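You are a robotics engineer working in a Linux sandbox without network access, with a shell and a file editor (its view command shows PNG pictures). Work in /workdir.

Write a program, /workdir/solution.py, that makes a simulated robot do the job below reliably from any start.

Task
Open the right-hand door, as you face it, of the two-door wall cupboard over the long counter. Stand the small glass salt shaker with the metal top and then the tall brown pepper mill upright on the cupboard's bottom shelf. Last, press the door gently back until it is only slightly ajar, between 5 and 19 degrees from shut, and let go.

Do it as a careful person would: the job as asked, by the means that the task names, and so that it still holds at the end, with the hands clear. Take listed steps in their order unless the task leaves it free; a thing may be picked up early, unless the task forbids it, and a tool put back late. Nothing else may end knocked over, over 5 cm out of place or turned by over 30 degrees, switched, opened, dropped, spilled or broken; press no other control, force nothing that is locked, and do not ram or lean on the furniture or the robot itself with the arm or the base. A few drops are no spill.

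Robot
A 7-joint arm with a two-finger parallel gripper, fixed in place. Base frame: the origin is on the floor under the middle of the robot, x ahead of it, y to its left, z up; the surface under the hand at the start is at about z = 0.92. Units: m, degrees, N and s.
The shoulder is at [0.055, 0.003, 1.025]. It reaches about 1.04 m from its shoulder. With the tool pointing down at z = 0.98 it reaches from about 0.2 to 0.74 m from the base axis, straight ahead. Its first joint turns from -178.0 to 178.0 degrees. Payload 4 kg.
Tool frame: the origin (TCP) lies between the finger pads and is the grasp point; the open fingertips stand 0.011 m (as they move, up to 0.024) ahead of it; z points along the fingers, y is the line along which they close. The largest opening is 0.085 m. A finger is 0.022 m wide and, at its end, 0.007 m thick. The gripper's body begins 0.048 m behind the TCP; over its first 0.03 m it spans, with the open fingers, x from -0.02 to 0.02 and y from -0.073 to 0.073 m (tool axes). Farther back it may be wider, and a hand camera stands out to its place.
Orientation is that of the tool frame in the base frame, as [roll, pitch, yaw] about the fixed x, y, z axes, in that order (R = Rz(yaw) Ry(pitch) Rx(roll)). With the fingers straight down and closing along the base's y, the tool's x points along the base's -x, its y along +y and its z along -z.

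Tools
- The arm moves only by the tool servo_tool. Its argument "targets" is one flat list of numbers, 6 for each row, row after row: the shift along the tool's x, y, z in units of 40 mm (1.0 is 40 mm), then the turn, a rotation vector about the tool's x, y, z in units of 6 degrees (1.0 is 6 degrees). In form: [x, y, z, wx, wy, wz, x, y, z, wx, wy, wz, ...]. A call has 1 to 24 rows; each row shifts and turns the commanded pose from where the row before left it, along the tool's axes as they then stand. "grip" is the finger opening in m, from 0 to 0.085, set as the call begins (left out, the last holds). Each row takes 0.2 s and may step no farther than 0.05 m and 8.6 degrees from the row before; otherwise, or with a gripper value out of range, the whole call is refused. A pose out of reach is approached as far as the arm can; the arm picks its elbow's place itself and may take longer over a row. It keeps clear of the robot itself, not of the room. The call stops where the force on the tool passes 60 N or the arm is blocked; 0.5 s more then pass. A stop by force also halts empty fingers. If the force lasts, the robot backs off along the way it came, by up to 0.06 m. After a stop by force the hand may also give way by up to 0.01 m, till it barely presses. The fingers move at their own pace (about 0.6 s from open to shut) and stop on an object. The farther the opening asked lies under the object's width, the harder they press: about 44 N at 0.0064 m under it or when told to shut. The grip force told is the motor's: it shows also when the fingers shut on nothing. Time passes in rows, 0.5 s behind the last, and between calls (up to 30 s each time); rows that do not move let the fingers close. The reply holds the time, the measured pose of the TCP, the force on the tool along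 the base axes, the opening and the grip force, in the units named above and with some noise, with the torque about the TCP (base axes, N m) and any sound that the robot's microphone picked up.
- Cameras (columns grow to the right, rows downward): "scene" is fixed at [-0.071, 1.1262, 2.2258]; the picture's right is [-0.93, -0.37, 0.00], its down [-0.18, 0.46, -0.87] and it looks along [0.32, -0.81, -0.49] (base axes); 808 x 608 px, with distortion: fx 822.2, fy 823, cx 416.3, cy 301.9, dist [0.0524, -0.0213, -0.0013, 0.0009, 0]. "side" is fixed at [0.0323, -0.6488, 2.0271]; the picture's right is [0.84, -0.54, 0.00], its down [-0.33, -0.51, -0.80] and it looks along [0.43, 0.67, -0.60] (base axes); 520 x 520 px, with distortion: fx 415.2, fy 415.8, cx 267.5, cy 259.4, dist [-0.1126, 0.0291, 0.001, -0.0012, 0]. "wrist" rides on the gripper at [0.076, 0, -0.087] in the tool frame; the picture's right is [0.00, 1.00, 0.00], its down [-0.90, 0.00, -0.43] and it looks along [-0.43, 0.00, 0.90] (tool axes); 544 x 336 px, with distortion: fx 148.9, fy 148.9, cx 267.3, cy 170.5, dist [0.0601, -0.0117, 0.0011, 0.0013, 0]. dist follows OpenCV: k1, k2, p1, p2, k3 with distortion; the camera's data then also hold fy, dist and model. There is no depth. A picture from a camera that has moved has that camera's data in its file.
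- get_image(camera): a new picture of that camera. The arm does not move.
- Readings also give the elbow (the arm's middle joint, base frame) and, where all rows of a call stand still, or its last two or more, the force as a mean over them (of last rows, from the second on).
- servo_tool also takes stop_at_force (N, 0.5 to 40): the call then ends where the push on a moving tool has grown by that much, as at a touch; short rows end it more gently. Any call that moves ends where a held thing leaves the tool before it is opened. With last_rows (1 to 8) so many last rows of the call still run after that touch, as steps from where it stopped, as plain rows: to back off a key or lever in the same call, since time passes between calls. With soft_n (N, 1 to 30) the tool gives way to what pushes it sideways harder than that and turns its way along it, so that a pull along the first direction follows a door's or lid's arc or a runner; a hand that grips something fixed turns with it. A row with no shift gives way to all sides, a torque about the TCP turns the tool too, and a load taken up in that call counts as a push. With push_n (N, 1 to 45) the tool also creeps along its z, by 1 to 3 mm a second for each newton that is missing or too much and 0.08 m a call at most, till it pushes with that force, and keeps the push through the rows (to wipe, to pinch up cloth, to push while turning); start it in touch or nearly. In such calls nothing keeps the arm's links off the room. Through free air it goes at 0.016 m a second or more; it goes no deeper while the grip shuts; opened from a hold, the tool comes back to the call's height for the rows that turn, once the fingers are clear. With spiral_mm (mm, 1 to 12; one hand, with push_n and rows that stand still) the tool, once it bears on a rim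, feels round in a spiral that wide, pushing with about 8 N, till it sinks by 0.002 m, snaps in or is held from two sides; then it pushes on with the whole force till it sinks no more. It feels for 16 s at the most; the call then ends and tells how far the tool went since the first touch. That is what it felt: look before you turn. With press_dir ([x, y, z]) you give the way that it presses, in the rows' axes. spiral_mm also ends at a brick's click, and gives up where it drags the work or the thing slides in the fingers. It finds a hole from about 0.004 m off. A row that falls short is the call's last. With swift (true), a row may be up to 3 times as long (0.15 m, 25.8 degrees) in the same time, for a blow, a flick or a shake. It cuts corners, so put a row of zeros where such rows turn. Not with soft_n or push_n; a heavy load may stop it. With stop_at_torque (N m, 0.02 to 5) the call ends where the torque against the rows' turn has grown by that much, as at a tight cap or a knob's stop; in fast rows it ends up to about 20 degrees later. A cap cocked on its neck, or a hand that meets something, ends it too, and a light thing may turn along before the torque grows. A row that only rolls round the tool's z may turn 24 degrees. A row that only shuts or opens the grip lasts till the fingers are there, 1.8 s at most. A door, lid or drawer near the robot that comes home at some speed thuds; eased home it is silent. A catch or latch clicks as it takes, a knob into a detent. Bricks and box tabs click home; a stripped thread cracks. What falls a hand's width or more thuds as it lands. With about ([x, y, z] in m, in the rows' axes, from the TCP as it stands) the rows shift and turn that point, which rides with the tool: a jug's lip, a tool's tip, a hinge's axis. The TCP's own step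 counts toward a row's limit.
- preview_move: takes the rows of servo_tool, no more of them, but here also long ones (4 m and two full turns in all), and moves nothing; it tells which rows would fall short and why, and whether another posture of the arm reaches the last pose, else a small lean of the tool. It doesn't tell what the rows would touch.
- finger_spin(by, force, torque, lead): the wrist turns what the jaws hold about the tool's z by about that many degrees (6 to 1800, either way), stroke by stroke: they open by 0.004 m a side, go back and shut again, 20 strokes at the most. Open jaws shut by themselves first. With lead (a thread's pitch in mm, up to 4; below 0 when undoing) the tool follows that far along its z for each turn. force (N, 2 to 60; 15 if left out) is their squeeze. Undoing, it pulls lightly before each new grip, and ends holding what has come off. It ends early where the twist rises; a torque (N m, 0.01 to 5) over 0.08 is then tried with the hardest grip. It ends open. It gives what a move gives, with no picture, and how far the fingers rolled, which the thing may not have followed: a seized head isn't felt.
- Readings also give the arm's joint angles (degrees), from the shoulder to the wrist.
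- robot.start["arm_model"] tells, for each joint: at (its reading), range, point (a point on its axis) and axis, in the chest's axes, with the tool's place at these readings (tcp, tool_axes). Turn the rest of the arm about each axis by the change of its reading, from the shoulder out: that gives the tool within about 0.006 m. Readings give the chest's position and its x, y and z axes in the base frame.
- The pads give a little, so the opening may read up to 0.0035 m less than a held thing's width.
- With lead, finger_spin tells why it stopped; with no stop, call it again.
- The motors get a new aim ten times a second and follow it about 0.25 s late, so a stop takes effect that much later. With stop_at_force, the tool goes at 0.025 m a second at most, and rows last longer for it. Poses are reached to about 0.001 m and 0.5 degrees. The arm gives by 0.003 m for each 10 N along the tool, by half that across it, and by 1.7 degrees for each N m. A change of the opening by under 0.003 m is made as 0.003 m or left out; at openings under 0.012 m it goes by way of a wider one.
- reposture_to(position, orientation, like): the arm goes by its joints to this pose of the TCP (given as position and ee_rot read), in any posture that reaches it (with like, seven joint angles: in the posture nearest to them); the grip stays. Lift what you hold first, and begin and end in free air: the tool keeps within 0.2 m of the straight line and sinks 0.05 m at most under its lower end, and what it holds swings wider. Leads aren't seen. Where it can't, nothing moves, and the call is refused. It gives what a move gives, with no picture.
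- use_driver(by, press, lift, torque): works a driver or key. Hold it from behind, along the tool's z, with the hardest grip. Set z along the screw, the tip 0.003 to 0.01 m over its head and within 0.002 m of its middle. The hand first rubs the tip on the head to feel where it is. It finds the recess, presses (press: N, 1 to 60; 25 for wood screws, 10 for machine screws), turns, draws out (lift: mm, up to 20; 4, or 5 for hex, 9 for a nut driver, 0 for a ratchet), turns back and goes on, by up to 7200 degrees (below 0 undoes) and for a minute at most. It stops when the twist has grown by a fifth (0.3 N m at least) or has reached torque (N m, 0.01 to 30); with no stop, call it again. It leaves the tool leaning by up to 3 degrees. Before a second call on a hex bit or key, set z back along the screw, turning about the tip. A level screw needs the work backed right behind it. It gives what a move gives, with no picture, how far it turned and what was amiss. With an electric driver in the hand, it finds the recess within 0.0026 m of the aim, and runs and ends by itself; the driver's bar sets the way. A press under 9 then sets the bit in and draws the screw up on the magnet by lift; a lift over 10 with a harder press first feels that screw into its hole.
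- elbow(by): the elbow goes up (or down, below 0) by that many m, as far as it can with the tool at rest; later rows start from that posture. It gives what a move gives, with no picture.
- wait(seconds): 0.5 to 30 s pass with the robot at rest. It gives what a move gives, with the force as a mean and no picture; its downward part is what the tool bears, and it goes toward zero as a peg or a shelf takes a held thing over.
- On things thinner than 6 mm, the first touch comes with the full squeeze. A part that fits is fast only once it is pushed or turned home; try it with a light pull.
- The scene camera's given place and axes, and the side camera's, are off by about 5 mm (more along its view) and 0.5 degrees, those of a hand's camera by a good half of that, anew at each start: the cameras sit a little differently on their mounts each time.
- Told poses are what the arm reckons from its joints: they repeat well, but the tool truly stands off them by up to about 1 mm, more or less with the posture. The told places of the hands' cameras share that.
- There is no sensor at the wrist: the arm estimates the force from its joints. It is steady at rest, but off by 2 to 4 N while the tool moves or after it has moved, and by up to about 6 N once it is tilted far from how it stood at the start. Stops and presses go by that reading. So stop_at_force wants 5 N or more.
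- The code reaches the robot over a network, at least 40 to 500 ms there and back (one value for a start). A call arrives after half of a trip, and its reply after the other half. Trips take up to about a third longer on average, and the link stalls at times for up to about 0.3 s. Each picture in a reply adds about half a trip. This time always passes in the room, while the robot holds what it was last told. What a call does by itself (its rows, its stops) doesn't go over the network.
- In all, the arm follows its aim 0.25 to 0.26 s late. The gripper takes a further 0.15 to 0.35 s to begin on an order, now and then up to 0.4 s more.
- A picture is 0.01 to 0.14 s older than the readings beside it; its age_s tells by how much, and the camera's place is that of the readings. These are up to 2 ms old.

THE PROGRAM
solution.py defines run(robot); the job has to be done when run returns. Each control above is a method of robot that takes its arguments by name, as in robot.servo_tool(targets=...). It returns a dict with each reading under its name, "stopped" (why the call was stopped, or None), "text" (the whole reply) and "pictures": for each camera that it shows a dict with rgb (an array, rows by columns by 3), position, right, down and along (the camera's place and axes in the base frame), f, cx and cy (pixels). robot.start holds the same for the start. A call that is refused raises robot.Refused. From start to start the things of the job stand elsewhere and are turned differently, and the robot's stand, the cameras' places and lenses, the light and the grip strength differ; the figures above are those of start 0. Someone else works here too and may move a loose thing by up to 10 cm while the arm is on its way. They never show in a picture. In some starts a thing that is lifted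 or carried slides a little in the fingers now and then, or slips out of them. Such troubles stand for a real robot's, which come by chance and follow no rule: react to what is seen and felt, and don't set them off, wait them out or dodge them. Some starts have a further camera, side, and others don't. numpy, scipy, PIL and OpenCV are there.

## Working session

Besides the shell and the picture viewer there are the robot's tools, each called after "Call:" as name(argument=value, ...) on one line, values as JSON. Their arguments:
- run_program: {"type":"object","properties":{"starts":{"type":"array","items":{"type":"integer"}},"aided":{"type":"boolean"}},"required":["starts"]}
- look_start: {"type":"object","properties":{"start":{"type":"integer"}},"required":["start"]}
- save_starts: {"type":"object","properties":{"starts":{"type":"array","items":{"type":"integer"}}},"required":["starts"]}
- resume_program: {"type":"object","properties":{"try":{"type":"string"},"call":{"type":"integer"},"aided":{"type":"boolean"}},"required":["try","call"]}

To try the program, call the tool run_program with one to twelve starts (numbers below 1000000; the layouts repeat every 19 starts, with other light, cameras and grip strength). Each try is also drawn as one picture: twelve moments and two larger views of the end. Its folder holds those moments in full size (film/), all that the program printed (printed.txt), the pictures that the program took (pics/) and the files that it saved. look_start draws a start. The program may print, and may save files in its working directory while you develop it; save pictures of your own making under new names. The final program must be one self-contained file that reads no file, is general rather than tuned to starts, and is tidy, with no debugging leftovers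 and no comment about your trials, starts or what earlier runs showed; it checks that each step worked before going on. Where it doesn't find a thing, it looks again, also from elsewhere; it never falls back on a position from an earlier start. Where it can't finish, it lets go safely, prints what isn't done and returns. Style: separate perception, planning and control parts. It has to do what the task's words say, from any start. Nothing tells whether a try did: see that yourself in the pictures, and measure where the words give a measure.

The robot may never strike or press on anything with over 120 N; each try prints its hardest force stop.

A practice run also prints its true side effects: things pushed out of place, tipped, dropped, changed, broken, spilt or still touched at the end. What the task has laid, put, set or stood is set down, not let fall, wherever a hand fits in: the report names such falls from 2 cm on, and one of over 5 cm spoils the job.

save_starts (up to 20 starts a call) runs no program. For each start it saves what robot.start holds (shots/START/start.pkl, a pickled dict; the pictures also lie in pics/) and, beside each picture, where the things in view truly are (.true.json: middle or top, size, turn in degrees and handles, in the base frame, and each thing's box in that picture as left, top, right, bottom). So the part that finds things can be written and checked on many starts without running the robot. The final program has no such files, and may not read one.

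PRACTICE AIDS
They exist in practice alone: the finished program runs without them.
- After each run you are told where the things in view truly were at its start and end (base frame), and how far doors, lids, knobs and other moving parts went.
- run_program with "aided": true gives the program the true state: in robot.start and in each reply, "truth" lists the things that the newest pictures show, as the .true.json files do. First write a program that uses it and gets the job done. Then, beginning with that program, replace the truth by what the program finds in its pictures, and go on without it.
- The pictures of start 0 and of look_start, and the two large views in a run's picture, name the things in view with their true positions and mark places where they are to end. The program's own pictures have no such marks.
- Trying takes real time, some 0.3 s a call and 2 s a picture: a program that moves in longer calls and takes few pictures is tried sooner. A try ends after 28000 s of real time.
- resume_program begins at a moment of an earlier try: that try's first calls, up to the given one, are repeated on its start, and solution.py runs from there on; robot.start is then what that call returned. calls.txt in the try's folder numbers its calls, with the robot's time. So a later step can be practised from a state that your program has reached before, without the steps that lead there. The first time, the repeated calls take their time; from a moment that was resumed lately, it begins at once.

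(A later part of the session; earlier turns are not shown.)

Call:
run_program(starts=[71,77,76,83,84,85], aided=true)

```text
start 71: the program ran to its end; ended at 343 s after 105 calls; force stops 0; side effects: none; picture: runs/016_start71/film.png
truly, at the start (base frame, m): right pantry cupboard door middle [0.627, 0.001, 1.818], turned to 0.0 degrees (shut 0.0, open 108.0); salt shaker middle [0.223, -0.01, 0.964], turned 97.0 degrees; pepper mill middle [0.265, -0.131, 1.01], turned 5.0 degrees; kitchen scale tare button middle [0.491, 0.087, 0.939], slid to -0.0 (shut 0.0, open 0.002); stoneware mixing bowl middle [0.59, -0.1, 0.977], turned -90.0 degrees; kitchen scale middle [0.575, 0.145, 0.929], turned -88.0 degrees; trivet middle [0.55, -0.35, 0.929], turned -82.0 degrees; serving spoon middle [0.61, 0.278, 0.931], turned 2.0 degrees; pepper top middle [0.522, 0.378, 0.944], turned -90.0 degrees
truly, at the end (base frame, m): right pantry cupboard door middle [0.585, -0.002, 1.818], turned to 12.0 degrees (shut 0.0, open 108.0); salt shaker middle [0.727, 0.119, 1.522], turned 22.0 degrees; pepper mill middle [0.715, 0.004, 1.568], turned -35.0 degrees
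truly, parts that move: right pantry cupboard door turns from 0 (shut) to 108 (open) degrees: 0 at the start, 0 to 99.5 on the way, 12 at the end; kitchen scale tare button slides from 0 (shut) to 2 (open) mm: -0 at the start, -0 to -0 on the way, -0 at the end; dial turns from 0 (shut) to 355 (open) degrees: 0 at the start, 0 to 0 on the way, 0 at the end; left pantry cupboard door turns from 0 (shut) to 108 (open) degrees: 0 at the start, 0 to 0 on the way, 0 at the end
Trouble: the arm finds no clear way.
Trouble: forced drop.
Done: both are on the shelf and the door is ajar.

start 77: the program ran to its end; ended at 468 s after 139 calls; force stops 0; side effects: none; picture: runs/016_start77/film.png
truly, at the start (base frame, m): right pantry cupboard door middle [0.727, 0.101, 1.818], turned to 0.0 degrees (shut 0.0, open 108.0); salt shaker middle [0.372, 0.076, 0.964], turned 103.0 degrees; pepper mill middle [0.518, -0.065, 1.01], turned 76.0 degrees; stoneware mixing bowl middle [0.69, 0.0, 0.977], turned -90.0 degrees; trivet middle [0.65, -0.25, 0.929], turned -82.0 degrees; kitchen scale tare button middle [0.591, 0.187, 0.939], slid to -0.0 (shut 0.0, open 0.002); dial middle [0.825, -0.18, 0.968], turned to 0.0 degrees (shut 0.0, open 355.0); measuring jug middle [0.65, -0.45, 0.992], turned -104.0 degrees; kitchen timer middle [0.825, -0.18, 0.937], turned -105.0 degrees
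truly, at the end (base frame, m): right pantry cupboard door middle [0.689, 0.099, 1.818], turned to 11.0 degrees (shut 0.0, open 108.0); salt shaker middle [0.816, 0.213, 1.522], turned -43.0 degrees; pepper mill middle [0.809, 0.077, 1.568], turned 38.0 degrees
truly, parts that move: right pantry cupboard door turns from 0 (shut) to 108 (open) degrees: 0 at the start, 0 to 97.6 on the way, 11 at the end; kitchen scale tare button slides from 0 (shut) to 2 (open) mm: -0 at the start, -0 to -0 on the way, -0 at the end; dial turns from 0 (shut) to 355 (open) degrees: 0 at the start, 0 to 0 on the way, 0 at the end; left pantry cupboard door turns from 0 (shut) to 108 (open) degrees: 0 at the start, 0 to 0 on the way, 0 at the end
Trouble: the salt shaker is no longer in front of the hand.
Trouble: the salt shaker is no longer in front of the hand.
Trouble: the salt shaker is no longer in front of the hand.
Trouble: the salt shaker isn't where it seemed to be.
Trouble: forced drop.
Done: both are on the shelf and the door is ajar.

start 76: the program ran to its end; ended at 315 s after 109 calls; force stops 0; side effects: none; picture: runs/016_start76/film.png
truly, at the start (base frame, m): right pantry cupboard door middle [0.727, -0.099, 1.818], turned to 0.0 degrees (shut 0.0, open 108.0); salt shaker middle [0.493, -0.118, 0.964], turned -49.0 degrees; pepper mill middle [0.324, -0.163, 1.01], turned -75.0 degrees; kitchen scale tare button middle [0.591, -0.013, 0.939], slid to -0.0 (shut 0.0, open 0.002); kitchen scale middle [0.675, 0.045, 0.929], turned -88.0 degrees; stoneware mixing bowl middle [0.69, -0.2, 0.977], turned -90.0 degrees
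truly, at the end (base frame, m): right pantry cupboard door middle [0.686, -0.102, 1.818], turned to 11.7 degrees (shut 0.0, open 108.0); salt shaker middle [0.791, 0.007, 1.522], turned 87.0 degrees; pepper mill middle [0.812, -0.098, 1.568], turned -112.0 degrees
truly, parts that move: right pantry cupboard door turns from 0 (shut) to 108 (open) degrees: 0 at the start, 0 to 91.6 on the way, 11.7 at the end; kitchen scale tare button slides from 0 (shut) to 2 (open) mm: -0 at the start, -0 to -0 on the way, -0 at the end; left pantry cupboard door turns from 0 (shut) to 108 (open) degrees: 0 at the start, 0 to 0 on the way, 0 at the end; dial turns from 0 (shut) to 355 (open) degrees: 0 at the start, 0 to 0 on the way, 0 at the end
Trouble: forced drop.
Trouble: the item slipped out of the fingers.
Done: both are on the shelf and the door is ajar.

start 83: the program ran to its end; ended at 273 s after 90 calls; force stops 0; side effects: none; picture: runs/016_start83/film.png
truly, at the start (base frame, m): right pantry cupboard door middle [0.627, -0.199, 1.818], turned to 0.0 degrees (shut 0.0, open 108.0); salt shaker middle [0.287, 0.058, 0.964], turned 111.0 degrees; pepper mill middle [0.4, -0.36, 1.01], turned 150.0 degrees; kitchen scale tare button middle [0.491, -0.113, 0.939], slid to -0.0 (shut 0.0, open 0.002); kitchen scale middle [0.575, -0.055, 0.929], turned -88.0 degrees; stoneware mixing bowl middle [0.59, -0.3, 0.977], turned -90.0 degrees; serving spoon middle [0.61, 0.078, 0.931], turned 2.0 degrees; pepper top middle [0.522, 0.178, 0.944], turned -90.0 degrees; hollowed pepper middle [0.63, 0.185, 0.961], turned -53.0 degrees; lid middle [0.868, -0.117, 1.014], turned -86.0 degrees; lid middle [0.88, -0.057, 1.014], turned -98.0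 degrees; lid middle [0.88, -0.182, 1.014], turned -74.0 degrees; spice jar middle [0.868, -0.117, 0.97], turned -86.0 degrees; lid middle [0.86, -0.277, 1.051], turned -98.0 degrees; lid middle [0.865, 0.05, 1.201], turned -80.0 degrees; olive oil bottle middle [0.865, 0.05, 1.064], turned -80.0 degrees
truly, at the end (base frame, m): right pantry cupboard door middle [0.586, -0.202, 1.818], turned to 11.8 degrees (shut 0.0, open 108.0); salt shaker middle [0.729, -0.105, 1.522], turned 156.0 degrees; pepper mill middle [0.717, -0.201, 1.568], turned 147.0 degrees
truly, parts that move: right pantry cupboard door turns from 0 (shut) to 108 (open) degrees: 0 at the start, 0 to 88.7 on the way, 11.8 at the end; kitchen scale tare button slides from 0 (shut) to 2 (open) mm: -0 at the start, -0 to -0 on the way, -0 at the end; left pantry cupboard door turns from 0 (shut) to 108 (open) degrees: 0 at the start, 0 to 0 on the way, 0 at the end; second prep unit drawer slides from 0 (shut) to 595 (open) mm: 0 at the start, 0 to 0 on the way, 0 at the end; dial turns from 0 (shut) to 355 (open) degrees: 0 at the start, 0 to 0 on the way, 0 at the end
Trouble: forced drop.
Done: both are on the shelf and the door is ajar.

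start 84: the program ran to its end; ended at 477 s after 147 calls; force stops 0; side effects: none; picture: runs/016_start84/film.png
truly, at the start (base frame, m): right pantry cupboard door middle [0.627, 0.001, 1.818], turned to 0.0 degrees (shut 0.0, open 108.0); salt shaker middle [0.394, 0.115, 0.964], turned 3.0 degrees; pepper mill middle [0.333, -0.189, 1.01], turned -86.0 degrees; kitchen scale tare button middle [0.491, 0.087, 0.939], slid to -0.0 (shut 0.0, open 0.002); stoneware mixing bowl middle [0.59, -0.1, 0.977], turned -90.0 degrees; kitchen scale middle [0.575, 0.145, 0.929], turned -88.0 degrees; pepper top middle [0.522, 0.378, 0.944], turned -90.0 degrees; serving spoon middle [0.61, 0.278, 0.931], turned 2.0 degrees
truly, at the end (base frame, m): right pantry cupboard door middle [0.589, -0.001, 1.818], turned to 10.9 degrees (shut 0.0, open 108.0); salt shaker middle [0.734, 0.121, 1.522], turned 131.0 degrees; pepper mill middle [0.721, 0.027, 1.568], turned -113.0 degrees
truly, parts that move: right pantry cupboard door turns from 0 (shut) to 108 (open) degrees: 0 at the start, 0 to 100.3 on the way, 10.9 at the end; kitchen scale tare button slides from 0 (shut) to 2 (open) mm: -0 at the start, -0 to -0 on the way, -0 at the end; left pantry cupboard door turns from 0 (shut) to 108 (open) degrees: 0 at the start, 0 to 0 on the way, 0 at the end; dial turns from 0 (shut) to 355 (open) degrees: 0 at the start, 0 to 0 on the way, 0 at the end
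Trouble: forced drop.
Trouble: the item slipped out of the fingers.
Trouble: the item slipped out of the fingers.
Trouble: the item slipped out of the fingers.
Done: both are on the shelf and the door is ajar.

start 85: the program ran to its end; ended at 328 s after 115 calls; force stops 0; side effects: none; picture: runs/016_start85/film.png
truly, at the start (base frame, m): right pantry cupboard door middle [0.677, -0.349, 1.818], turned to 0.0 degrees (shut 0.0, open 108.0); salt shaker middle [0.261, -0.421, 0.964], turned -141.0 degrees; pepper mill middle [0.395, -0.614, 1.01], turned -150.0 degrees; pepper top middle [0.572, 0.028, 0.944], turned -90.0 degrees; hollowed pepper middle [0.615, 0.135, 0.964], turned -90.0 degrees; kitchen scale tare button middle [0.541, -0.263, 0.939], slid to -0.0 (shut 0.0, open 0.002); hollowed pepper middle [0.68, 0.035, 0.961], turned -53.0 degrees; kitchen scale middle [0.625, -0.205, 0.929], turned -88.0 degrees; top prep unit drawer middle [0.559, 0.007, 0.786], slid to 0.0 (shut 0.0, open 0.595); serving spoon middle [0.66, -0.072, 0.931], turned 2.0 degrees; baking sheet middle [0.728, 0.132, 0.932], turned -90.0 degrees; hollowed pepper middle [0.76, 0.14, 0.963], turned -16.0 degrees
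truly, at the end (base frame, m): right pantry cupboard door middle [0.636, -0.352, 1.818], turned to 11.7 degrees (shut 0.0, open 108.0); pepper mill middle [0.734, -0.369, 1.568], turned -155.0 degrees
truly, parts that move: right pantry cupboard door turns from 0 (shut) to 108 (open) degrees: 0 at the start, 0 to 82.2 on the way, 11.7 at the end; kitchen scale tare button slides from 0 (shut) to 2 (open) mm: -0 at the start, -0 to -0 on the way, -0 at the end; top prep unit drawer slides from 0 (shut) to 595 (open) mm: 0 at the start, 0 to 0 on the way, 0 at the end; left pantry cupboard door turns from 0 (shut) to 108 (open) degrees: 0 at the start, 0 to 0 on the way, 0 at the end; left pot cupboard door turns from 0 (shut) to 108 (open) degrees: 0 at the start, 0 to 0 on the way, 0 at the end; dial turns from 0 (shut) to 355 (open) degrees: 0 at the start, 0 to 0 on the way, 0 at the end
Trouble: forced drop.
Trouble: the item slipped out of the fingers.
Done: both are on the shelf and the door is ajar.
```

```bash
cd /workdir; ls; wc -l src/*.py; cat runs/016_start77/log.txt | cut -c1-220 | head -80
```

```text
R.pkl
__pycache__
aid_job.py
build.sh
cam.py
cand0.pkl
cand1.pkl
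dv.py
ed.py
ex1.py
exlib.py
exp0.py
exp1.py
feat0.pkl
feat1.pkl
heads.pkl
kin.py
mont.py
o1.txt
o2.txt
old_c_planning.txt
old_d_control.txt
p1.py
p10.py
p11.py
p12.py
p13.py
p2.py
p3.py
p4.py
p5.py
p6.py
p7.py
p8.py
p9.py
pev.py
pics
plan0.py
q1.py
q2.py
q3.py
q4.py
q5.py
q6.py
r1.py
r10.py
r11.py
r12.py
r13.py
r14.py
r2.py
r3.py
r4.py
r5.py
r6.py
r7.py
r8.py
r9.py
rows0.pkl
rows1.pkl
runs
shots
sm.sh
solution.py
spy.py
src
src_bak1
src_bak2
src_bak3
start0
sub.py
summ.py
t1.py
t10.py
t11.py
t12.py
t13.py
t14.py
t15.py
t16.py
t17.py
t18.py
t19.py
t2.py
t20.py
t21.py
t3.py
t4.py
t5.py
t6.py
t7.py
t8.py
t9.py
v
views2.pkl
  263 src/a_shapes.py
  452 src/b_perception.py
  636 src/c_planning.py
  114 src/d_control.py
  376 src/e_job.py
 1841 total
* kitchen ('err', array([  2.6, -17.8,  -0.2])) m0.62 2.2s
* locate sup0.83 close0.68 salt [0.371 0.076 0.964] up true ([0.372, 0.076, 0.964], 0) 0.4s
* locate sup0.71 close0.54 pepp [ 0.517 -0.066  1.01 ] up true ([0.518, -0.065, 1.01], 0) 0.4s
* plan Pull c2.7 L3 E0 [ 1.692  0.182 -0.915 -0.005] 6.2s
  1 servo t8 travel r3  [0.448, -0.1726, 1.1891] F [0.5, 0.4, -1.4] g 0.0853 0.1 [  -6    8   28   74  -11   90 -143]  
  2 servo t12 travel r17  [0.3973, -0.0957, 1.1577] F [1.2, 0.1, -0.8] g 0.0853 0.0 [ -4   5  14  81  -2  95 -58]  
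  3 servo t17 travel r21  [0.5506, 0.2219, 1.5505] F [3.5, 1.7, -1.9] g 0.0853 0.1 [ 28  -6 -11  76  58  35 -54]  
  4 pic wrist find_cupboard
* refined ('err', array([3.9, 1.8, 0.1])) m0.29 0.3s
* plan Pull c0.6 L1 E0 [ 1.699  0.159 -0.845 -0.028] 1.3s
  5 servo t20 travel r1  [0.5528, 0.2441, 1.5503] F [3.0, 1.1, -1.1] g 0.0853 0.1 [ 29  -4 -15  76  68  38 -62]  
  6 servo t22 set_gap r4 {'grip': 0.05} [0.5529, 0.2442, 1.5499] F [3.1, 1.2, -1.2] g 0.05 0.0 [ 29  -4 -15  76  68  38 -63]  
  7 servo t28 pull_door r21 {'stop_at_force': 12} [0.6814, 0.2652, 1.5489] F [4.3, 1.5, -1.0] g 0.05 0.0 [ 25  12 -13  58  64  33 -55]  
  8 servo t31 pull_door r4 {'grip': 0.0} [0.6813, 0.2639, 1.549] F [4.7, -0.6, -0.7] g 0.0111 41.7 [ 25  12 -13  59  64  33 -55]  
  9 servo t33 pull_door r8  [0.563, 0.2307, 1.5492] F [5.7, -0.7, -0.5] g 0.0111 41.4 [ 21  -6 -10  78  42  22 -41]  
  10 servo t35 pull_door r8  [0.4623, 0.16, 1.5488] F [4.5, 1.7, -1.1] g 0.0111 41.6 [ 45 -24  12  89  20  24 -13]  
  11 servo t38 pull_door r8  [0.3914, 0.0601, 1.5488] F [2.7, 2.7, 0.5] g 0.0111 42.0 [ 62 -42  22  89  18  37   0]  
  12 servo t40 pull_door r8  [0.3575, -0.0594, 1.5486] F [1.5, 5.3, 0.1] g 0.0111 42.2 [ 74 -54  26  77  18  58  13]  
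  13 servo t42 pull_door r8  [0.3654, -0.1816, 1.5486] F [1.9, 3.2, 0.1] g 0.0111 42.0 [ 87 -57  32  50  16  83  26]  
  14 servo t44 set_gap r4 {'grip': 0.032} [0.3662, -0.1825, 1.5483] F [2.5, 2.1, -0.7] g 0.0319 0.1 [ 86 -57  32  50  16  82  26]  
  15 servo t46 pull_door r6  [0.3072, -0.2498, 1.5481] F [3.9, 2.1, -0.4] g 0.0319 0.0 [ 85 -56  31  33  15  99  29]  
  16 pic wrist open_door
  17 pic scene open_door
* door 97.1 m0.22 n2 true 97.6 0.0s
  18 servo t49 set_gap r4 {'grip': 0.085} [0.3075, -0.2498, 1.5479] F [3.8, 1.8, -0.5] g 0.0853 0.0 [ 85 -56  31  33  15  99  29]  
  19 pic wrist stow/take/find
  20 pic scene stow/take/find
* locate sup0.60 close0.45 salt [0.37  0.076 0.964] up true ([0.372, 0.076, 0.964], 0) 0.6s
* locate sup0.49 close0.33 pepp [ 0.514 -0.064  1.01 ] up true ([0.518, -0.065, 1.01], 0) 0.6s
* handling dip 8 Pick c3.4 L2 E1 [1.438 0.049 0.118 0.531 0.   ] | Place c7.8 L2 E0 [0.061 0.317 0.263 0.   ] 5.6s
  21 servo t58 travel r7  [0.3849, -0.2189, 1.3741] F [3.5, 1.9, -0.6] g 0.0853 0.0 [ 80 -72  36  74  24  79  29]  
  22 elbow t59 travel r0 {'by': 0.04} [0.3848, -0.2187, 1.3745] F [3.8, 3.0, 0.1] g 0.0853 0.0 [ 72 -66  48  74   9  76  40]  
  23 servo t63 travel r10  [0.3554, -0.0418, 1.1597] F [2.6, 1.3, -1.0] g 0.0853 0.0 [ 89 -72  56  98  14  84  52]  
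  24 pic wrist stow/take
  25 pic scene stow/take
* locate sup0.62 close0.47 salt [0.37  0.076 0.964] up true ([0.372, 0.076, 0.964], 0) 1.3s
* locate sup0.46 close0.25 pepp [ 0.515 -0.083  1.01 ] up true ([0.518, -0.065, 1.01], 0) 0.8s
  26 servo t68 grip_item r13  [0.3622, 0.0169, 0.9857] F [3.2, 2.0, 0.0] g 0.0853 0.0 [  88 -106   75  120   28   64   63]  
  27 pic wrist stow/take/grip_item
* again m0.30 salt [0.371 0.075 0.964] up true ([0.372, 0.076, 0.964], 0) 0.1s
  28 servo t74 retrace r24  [0.3549, -0.0356, 1.1394] F [3.6, 1.2, -0.4] g 0.0853 0.0 [ 89 -76  58 102  14  81  53]  
  29 servo t75 retrace r3  [0.3546, -0.0396, 1.1599] F [1.8, 1.6, 1.1] g 0.0853 0.0 [ 89 -72  57  98  13  84  52]  
PRINT Trouble: the salt shaker is no longer in front of the hand.
  30 pic wrist stow/take/find
  31 pic scene stow/take/find
* locate sup0.66 close0.51 salt [0.37  0.076 0.964] up true ([0.372, 0.076, 0.964], 0) 6.9s
* locate sup0.46 close0.20 pepp [ 0.516 -0.083  1.01 ] up true ([0.518, -0.065, 1.01], 0) 0.7s
* handling dip 8 Pick c2.0 L1 E0 [1.41  0.053 0.136 0.523 0.   ] | Place c6.4 L2 E0 [0.061 0.312 0.239 0.   ] 9.2s
  32 servo t86 travel r1  [0.3479, -0.0582, 1.161] F [3.0, 1.0, -0.1] g 0.0853 0.1 [ 87 -72  56  97  13  86  52]  
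  33 pic wrist stow/take
  34 pic scene stow/take
* locate sup0.61 close0.46 salt [0.37  0.077 0.964] up true ([0.372, 0.076, 0.964], 0) 8.5s
* locate sup0.46 close0.29 pepp [ 0.515 -0.083  1.01 ] up true ([0.518, -0.065, 1.01], 0) 1.1s
  35 servo t95 grip_item r13  [0.3611, 0.0173, 0.9849] F [3.0, 1.3, 0.5] g 0.0853 0.1 [  86 -106   76  121   29   62   62]  
  36 pic wrist stow/take/grip_item
* again m0.28 salt [0.371 0.076 0.964] up true ([0.372, 0.076, 0.964], 0) 0.1s
  37 servo t101 retrace r24  [0.3504, -0.0485, 1.1314] F [3.5, 1.0, 0.1] g 0.0853 0.0 [ 86 -78  58 103  15  81  54]  
  38 servo t103 retrace r4  [0.3489, -0.0565, 1.1592] F [2.6, 2.2, -0.7] g 0.0853 0.0 [ 87 -73  56  98  13  85  52]  
PRINT Trouble: the salt shaker is no longer in front of the hand.
  39 pic wrist stow/take/find
  40 pic scene stow/take/find
* locate sup0.68 close0.53 salt [0.37  0.076 0.964] up true ([0.372, 0.076, 0.964], 0) 12.6s
* locate sup0.46 close0.29 pepp [ 0.515 -0.083  1.01 ] up true ([0.518, -0.065, 1.01], 0) 1.1s
* handling dip 8 Pick c2.3 L1 E1 [1.501 0.053 0.116 0.563 0.   ] | Place c6.8 L2 E0 [0.063 0.319 0.28  0.   ] 7.8s
  41 servo t114 travel r1  [0.3623, -0.0389, 1.1606] F [2.1, 1.3, -0.1] g 0.0853 0.0 [ 93 -70  58  94  14  88  54]  
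  42 elbow t117 travel r0 {'by': 0.19} [0.3622, -0.0391, 1.1602] F [3.5, 1.7, -0.4] g 0.0853 0.1 [ 82 -38  95  95 -19  91  98]  
  43 pic wrist stow/take
  44 pic scene stow/take
* locate sup0.61 close0.46 salt [0.37  0.075 0.964] up true ([0.372, 0.076, 0.964], 0) 5.5s
* locate sup0.46 close0.17 pepp [ 0.515 -0.084  1.01 ] up true ([0.518, -0.065, 1.01], 0) 0.5s
  45 servo t127 grip_item r13  [0.3658, 0.0145, 0.9854] F [3.8, 1.5, -0.2] g 0.0853 0.0 [ 91 -70 112 116 -14  64 117]  
  46 pic wrist stow/take/grip_item
* again m0.28 salt [0.371 0.076 0.964] up true ([0.372, 0.076, 0.964], 0) 0.1s
  47 servo t132 retrace r24  [0.3624, -0.0355, 1.1386] F [2.9, 1.3, -0.3] g 0.0853 0.1 [ 82 -41  97  99 -19  87 101]  
  48 servo t134 retrace r3  [0.3623, -0.039, 1.1601] F [2.0, 0.6, 0.7] g 0.0853 0.1 [ 81 -38  94  95 -19  90  98]  
PRINT Trouble: the salt shaker is no longer in front of the hand.
  49 pic wrist stow/take/find
  50 pic scene stow/take/find
* locate sup0.30 close0.02 salt [0.37  0.031 0.938] lie-88 true ([0.372, 0.076, 0.964], 0) 8.0s
* locate sup0.46 close0.16 pepp [ 0.515 -0.084  1.01 ] up true ([0.518, -0.065, 1.01], 0) 0.9s
```

```bash
cd /workdir; cat src/e_job.py
```

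```text
# ======================================================================================
# The job
# ======================================================================================

class Job:
    """The steps of the job: each looks, plans, moves and checks, and may be tried again."""

    WORKTOP = ((COUNTER_FRONT, -0.08), (-0.45, 0.8))        # where the items may be, kitchen frame
    LOOKOUTS = ((-0.28, 0.2), (-0.28, -0.15), (-0.28, 0.5))
    FAINT, PLAIN, CERTAIN = 0.12, 0.25, 0.55                # degrees of support for a sighting
    SAME_PLACE = 0.035                                      # how far off the fixed cameras may be
    WIDE, OPEN, AJAR, AJAR_LEEWAY = (70 * DEG, 100 * DEG), 66 * DEG, 12 * DEG, 4.5 * DEG

    def __init__(self, robot):
        self.robot, self.arm, self.driver = robot, Arm(robot.start), Driver(robot)
        self.eyes, self.planner = Eyes(robot, self.arm, self.driver), Planner(self.arm)
        self.room, self.hand = None, Hand()
        self.shelved = []
        self.lost = {}                          # Item -> where it was last known to be
        self.doubted = {SALT: [], PEPPER: []}   # spots where it seemed to be, but was not seen from near by

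    def do(self):
        steps = [("find the cupboard", self.find_cupboard, 3), ("open the door", self.open_door, 4),
                 ("stand the salt shaker on the shelf", lambda: self.stow(SALT), 8),
                 ("stand the pepper mill on the shelf", lambda: self.stow(PEPPER), 8),
                 ("press the door back till it is ajar", self.leave_ajar, 5)]
        for done, (_, step, tries) in enumerate(steps):
            trouble = self.attempt(step, tries)
            if trouble:
                self.attempt(self.let_go, 3)
                print(f"Stopped, as {trouble}. Not done: {'; '.join(name for name, _, _ in steps[done:])}.")
                return
        print("Done: both are on the shelf and the door is ajar.")

    def attempt(self, step, tries):
        """Try a step till it works; returns the last trouble if it never does."""
        for _ in range(tries):
            try:
                return step()
            except (Trouble, self.robot.Refused) as error:
                trouble = error
                print(f"Trouble: {trouble}.")
                if self.hand.item and not self.driver.loaded:
                    self.note_loss()
                self.driver.anchor()
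        return trouble

    # ---- Getting about

    @property
    def here(self):
        return Trials.begin(self.driver.posture, self.driver.pose)

    def plan(self, manoeuvre):
        plans = self.planner.plans(self.room, self.hand, manoeuvre, self.planner.options(self.room, manoeuvre), self.here)
        if not plans:
            raise Trouble("the arm finds no clear way")
        return plans[0]

    def adapt(self, plan):
        """The plan suited to where the arm now is: as it stands, a little changed, or made anew."""
        for count in (1, 250):
            found = self.planner.review(self.room, self.hand, plan, self.here, count)
            if found and found.cost < plan.cost + (0.5 if count == 1 else 3.0):
                return found
        return self.plan(plan.manoeuvre)

    def travel(self, plan):
        """Go leg by leg to where a plan's manoeuvre begins; returns the plan as it then stands."""
        for _ in range(16):
            self.driver.anchor()
            plan = self.adapt(plan)
            (*pose, height), later = plan.legs[0], plan.legs[1:]
            if not len(later) and np.isnan(height) and travel_cost(pose - self.driver.pose) < 0.015:
                return plan
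            if not self.driver.glide(pose, Driver.STEADY if self.hand.item else Driver.BRISK):
                raise Trouble("the arm was held up on its way")
            if np.isfinite(height):
                self.driver.raise_elbow(height - self.arm.swivel(self.driver.posture[None])[0][0])
            plan = replace(plan, legs=later if len(later) else np.array([[*pose, np.nan]]))
        raise Trouble("the arm doesn't go where it should")

    def go(self, manoeuvre):
        return self.travel(self.plan(manoeuvre))

    def set_gap(self, gap):
        if abs(self.driver.gap - gap) > 0.003:
            self.driver.grip(gap)
        self.hand = Hand(gap)

    def move(self, poses, stride, **options):
        if not self.driver.follow(poses, stride, **options):
            raise Trouble("the hand met something")

    def retrace(self, path):
        """Go back to a path's beginning from as far along it as the hand has come."""
        passed = np.linalg.norm(path[:, :3] - path[0, :3], axis=1) <= np.linalg.norm(self.driver.pose[:3] - path[0, :3])
        self.driver.follow(path[passed][::-1], Driver.SLOW)

    # ---- The cupboard and its door

    def find_cupboard(self):
        pictures = self.eyes.look_round() if self.room else self.eyes.first()
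        kitchen, match = CupboardFinder.kitchen(pictures)
        if match < 0.6 and not self.room:
            self.move(self.driver.pose + [-0.06, 0.0, 0.12, 0.0, 0.0], Driver.STEADY)
            earlier, pictures = pictures, self.eyes.look_round()
            kitchen, match = CupboardFinder.kitchen(earlier + pictures)
        if match < 0.4:
            raise Trouble("the cupboard isn't seen")
        self.room = Room(kitchen)
        self.survey(pictures)
        self.go(Pull(self.room, self.WIDE))
        kitchen, match = CupboardFinder.refined(self.eyes.look(), kitchen)
        if match < 0.2:
            raise Trouble("the cupboard isn't where it seemed to be")
        self.room = replace(self.room, kitchen=kitchen)

    def measure_door(self):
        """Take the door's angle from a slanting look at it."""
        headings = (20 * DEG, 50 * DEG) if self.room.door < 25 * DEG else (-50 * DEG, 0.0)
        self.go(View(self.room, (0.0, 0.4, 1.6), headings, (-40 * DEG, 0.0), (0.26, 0.40)))
        angle, match = CupboardFinder.door([self.eyes.look()], self.room.kitchen)
        if match < 0.2:
            angle, match = CupboardFinder.door(self.eyes.look_round(), self.room.kitchen)
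        if match < 0.15:
            raise Trouble("the door isn't seen")
        self.room = replace(self.room, door=max(angle, 0.0))

    def pull_door(self, final_angles):
        path, held = self.go(Pull(self.room, final_angles)).path, slice(Pull.APPROACH + 1, Pull.APPROACH + Pull.ARC + 1)
        self.set_gap(Pull.GAP)
        gripped = self.driver.follow(path[:held.start], Driver.SLOW, stop_at_force=12)
        if gripped:
            self.driver.grip(0.0)
            gripped = abs(self.driver.gap - 2 * HANDLE_RADIUS) < 0.004
        swung = gripped and self.driver.swing(path[held], self.room.kitchen.to_base([0.0, 0.0, 0.0]), HANDLE_RADIUS)
        if gripped:
            x, y, _ = self.room.kitchen.from_base(self.driver.pose[:3])
            self.room = replace(self.room, door=np.angle(complex(x, y) / complex(*HANDLE_XY)))
        self.set_gap(Pull.RELEASE_GAP)
        self.move(shifted(self.driver.pose, Pull.RETREAT), Driver.STEADY)
        if not swung:
            self.measure_door()
            raise Trouble("the hand lost the door's handle" if gripped else "the hand missed the door's handle")

    def open_door(self):
        if self.room.door < self.OPEN:
            self.pull_door(self.WIDE)
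        # The door may have swung on after it was let go.
        angle, match = CupboardFinder.door(self.eyes.look_round(), self.room.kitchen,
                                           self.room.door - 15 * DEG, self.room.door + 10 * DEG)
        if match < 0.15:
            self.measure_door()
        elif abs(angle - self.room.door) > 4 * DEG:
            self.room = replace(self.room, door=angle)
        if self.room.door < self.OPEN:
            raise Trouble("the door isn't open far enough")

    def leave_ajar(self):
        if self.room.door < self.AJAR - self.AJAR_LEEWAY:
            self.pull_door((30 * DEG, 40 * DEG))
        if self.room.door > self.AJAR + self.AJAR_LEEWAY:
            self.set_gap(0.0)
            path = self.go(Press(self.room, self.AJAR)).path
            if self.driver.follow(path[:Press.APPROACH + Press.ARC + 1], Driver.SLOW, stop_at_force=25):
                self.room = replace(self.room, door=self.AJAR)
                self.move(path[-2:], Driver.STEADY)
            else:
                self.move(shifted(self.driver.pose, Press.STAND_OFF), Driver.STEADY)
        self.measure_door()
        if abs(self.room.door - self.AJAR) > self.AJAR_LEEWAY:
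            raise Trouble(f"the door stands at {self.room.door / DEG:.0f} degrees")

    # ---- Finding the items

    def locate(self, item, pictures, least):
        """The most credible sighting of an item on the counter, or None. One that got lost may be lying."""
        finder, kitchen, known = ItemFinder(item), self.room.kitchen, self.room.spots.get(item)
        last = known.point(item.height / 2) if known else self.lost.get(item)
        areas = [self.WORKTOP]
        if last is not None:
            areas.append(np.clip(square(kitchen.from_base(last), 0.13), *np.transpose(self.WORKTOP)[..., None]))

        def credit(sighting):
            middle = sighting.spot.point(item.height / 2)
            strayed = 0.0 if last is None else np.clip(np.linalg.norm((middle - last)[:2]) - 0.03, 0, 0.24)
            cluttered = kitchen.from_base(middle)[0] > CLUTTER_FRONT - 0.02
            if sighting.spot.upright:
                return sighting.support - 0.4 * strayed - 0.25 * cluttered
            # From above, a lying item's body passes for a standing item more easily than the other way round.
            return sighting.support - 0.4 * strayed - 0.1 * cluttered + 0.07 * (sighting.close > finder.CLEAR)

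        def rank(sighting):
            return credit(sighting) - 0.15 * sum(sighting.spot.near(spot, 0.05) for spot in self.doubted[item])
        found = [sighting for upright in ((True, False) if item in self.lost else (True,)) for area in areas
                 for sighting in finder.sightings(pictures, kitchen, area, upright)
                 if credit(sighting) > least or known and sighting.spot.near(known, self.SAME_PLACE)]
        return max(found, key=rank, default=None)

    def doubt(self, item):
        """Give up an item's place, since a closer look doesn't bear it out."""
        self.lost[item] = self.room.spots[item].point(item.height / 2)
        self.doubted[item].append(self.room.spots[item])
        self.room = self.room.without(item)

    def survey(self, pictures, least=PLAIN):
        """Bring the places of the items on the counter up to date; returns their sightings."""
        sightings = {item: self.locate(item, pictures, least)
                     for item in (SALT, PEPPER) if item not in self.shelved and item is not self.hand.item}
        for item, sighting in sightings.items():
            known = self.room.spots.get(item)
            # The fixed cameras alone are too rough to mend a known place by a little.
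            if sighting and (sighting.close > ItemFinder.CLEAR or not known or not sighting.spot.near(known, self.SAME_PLACE)):
                self.room = self.room.with_item(item, sighting.spot)
        return sightings

    def find(self, item):
        """Look from where the hand is, and then from over the counter till both items' places are known.

        A faint sighting is only taken once no lookout has given a plain one.
        """
        lookouts = list(self.LOOKOUTS)
        if item in self.lost:
            lookouts.insert(0, np.clip(self.room.kitchen.from_base(self.lost[item])[:2], (-0.38, -0.3), (-0.2, 0.6)))
        self.survey(self.eyes.look_round())
        for least, lookout in product((self.PLAIN, self.FAINT), lookouts):
            if len(self.room.spots) == 2:
                return
            view = View(self.room, (*lookout, COUNTER_Z), (-130 * DEG, 130 * DEG), (35 * DEG, 75 * DEG), (0.29, 0.38))
            if self.planner.options(self.room, view):
                self.go(view)
                self.survey(self.eyes.look_round(), least)
        if item not in self.room.spots:
            raise Trouble(f"the {item.name} isn't seen")

    def note_loss(self, gap=FULL_GAP):
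        """After a slip, note where it happened and let the item come to rest."""
        self.lost[self.hand.item] = self.driver.frame[0]
        self.set_gap(gap)
        self.driver.rest(2.0)

    # ---- Moving the items

    def stow(self, item):
        for _ in range(4):
            self.put(self.plan_to_put(item) if self.hand.item else self.take(item))
            if item in self.shelved:
                return
        raise Trouble(f"the {item.name} can't be gripped so that it goes into the cupboard")

    def plan_to_put(self, due):
        """A plan that takes the held item to the shelf if it is due there and can get there, else back to the counter."""
        if self.hand.item is due:
            with suppress(Trouble):
                return self.plan(Place(self.room, self.hand))
        return self.plan(SetDown(self.room, self.hand))

    def take(self, item, aside=False):
        """Pick an item up, or first the other if it is in the way; returns the plan for putting it down."""
        self.set_gap(FULL_GAP)
        self.find(item)
        for _ in range(3):
            try:
                plan, onward = self.planner.handling(self.room, item, self.here, aside)
            except Trouble:
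                if item is SALT and self.room.crowded:
                    return self.take(PEPPER, aside=True)
                self.doubt(item)
                raise
            plan, before = self.travel(plan), self.room.spots[item]
            pictures = self.eyes.look_round()
            sighting = self.survey(pictures)[item]
            if not self.room.spots[item].near(before, 0.03):
                continue
            if not sighting or (sighting.close < ItemFinder.CLEAR and sighting.support < self.CERTAIN):
                self.doubt(item)
                raise Trouble(f"the {item.name} isn't where it seemed to be")
            dip = plan.manoeuvre.hand.dip
            plan = self.travel(replace(plan, manoeuvre=Pick(self.room, item, dip)))
            self.lift(self.grip_item(item, dip, plan.choice, pictures[0]))
            return onward
        raise Trouble(f"the {item.name} doesn't stay where it is")

    def grip_item(self, item, dip, choice, from_above):
        """Go down to an item, look once more and grip it; returns the path for lifting it."""
        pick, before, finder = Pick(self.room, item, dip), self.room.spots[item], ItemFinder(item)
        path, kitchen = pick.path(choice), self.room.kitchen
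        self.set_gap(pick.gap)
        try:
            self.move(path[:Pick.NEAR + 1], Driver.STEADY)
            close = self.eyes.look()
            spot, match = finder.again([close], kitchen, before, 0.03)
            if match < finder.CLEAR or not spot.near(before, 0.025):
                raise Trouble(f"the {item.name} is no longer in front of the hand")
            self.room = self.room.with_item(item, finder.again([close, from_above], kitchen, spot, 0.006)[0])
            pick = Pick(self.room, item, dip)
            path = pick.path(np.clip(choice, *np.transpose(pick.bounds)))
            self.move(path[Pick.NEAR:Pick.GRIP + 1], Driver.SLOW, stop_at_force=10)
            self.driver.grip(0.0)
            if not item.grip_width - 0.009 < self.driver.gap < item.grip_width + 0.004:
                self.driver.grip(pick.gap)
                raise Trouble(f"the fingers missed the {item.name}")
        except Trouble:
            self.retrace(path[:Pick.NEAR + 1])
            self.doubt(item)
            raise
        self.room, self.hand, self.driver.loaded = self.room.without(item), pick.hand, True
        self.lost.pop(item, None)
        self.doubted[item].clear()
        return path[Pick.GRIP + 1:]

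    def lift(self, path):
        try:
            self.move(path, Driver.STEADY)
        except Slipped:
            self.note_loss()
            self.driver.follow(path[-1], Driver.STEADY)
            raise

    def put(self, plan):
        """Stand the held item on the shelf or the counter, as planned, and check that it stands."""
        item, finder, kind = self.hand.item, ItemFinder(self.hand.item), type(plan.manoeuvre)
        plan, gripped = self.travel(plan), self.hand
        # The item may have slid down between the fingers.
        drop = finder.held(self.eyes.look(), *self.driver.frame, gripped)[0]
        if drop > gripped.drop + 0.003:
            self.hand = replace(gripped, drop=drop)
            plan = self.travel(replace(plan, manoeuvre=kind(self.room, self.hand)))
        path, place = plan.path, plan.manoeuvre
        try:
            self.move(path[:Place.OVER + 1], Driver.SLOW, stop_at_force=10)
            if not self.driver.lower_till_borne(path[Place.DOWN], self.hand.drop - gripped.drop + 0.014):
                raise Trouble(f"nothing bears the {item.name}")
        except Slipped:
            self.note_loss(place.gap)
            self.retrace(path[:Place.OVER + 1])
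            if kind is SetDown or self.room.kitchen.from_base(self.lost[item])[0] < DOOR_THICKNESS:
                raise
            return self.check_shelf(item, self.lost[item])
        except Trouble:
            self.retrace(path[:Place.OVER + 1])
            raise
        self.set_gap(place.gap)
        rise = max(self.driver.pose[2] - path[Place.DOWN, 2], 0.0)
        self.driver.follow(shifted(path[Place.DOWN + 1:], up=rise), Driver.SLOW)
        if kind is Place:
            self.check_shelf(item, place.spot(plan.choice).foot)
        else:
            self.room = self.room.with_item(item, place.spot(plan.choice))

    def check_shelf(self, item, near):
        """See that an item stands on the shelf near a point, from where the hand is or else from farther off."""
        finder, kitchen = ItemFinder(item), self.room.kitchen
        x, y, _ = kitchen.from_base(near)
        for second_look in (False, True):
            if second_look:
                self.go(View(self.room, (x, y, SHELF_Z + 0.05), (-35 * DEG, 20 * DEG), (-10 * DEG, 10 * DEG), (0.17, 0.26)))
            spot, match = finder.standing([self.eyes.look()], kitchen, square((x, y), 0.04), SHELF_Z)
            if match > 0.17:
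                self.room = self.room.with_item(item, spot)
                self.shelved.append(item)
                return
        self.lost[item] = near
        raise Trouble(f"the {item.name} isn't seen standing on the shelf")

    def let_go(self):
        """Leave nothing in the hand."""
        if self.hand.item:
            self.put(self.plan(SetDown(self.room, self.hand)))


def run(robot):
    Job(robot).do()
```

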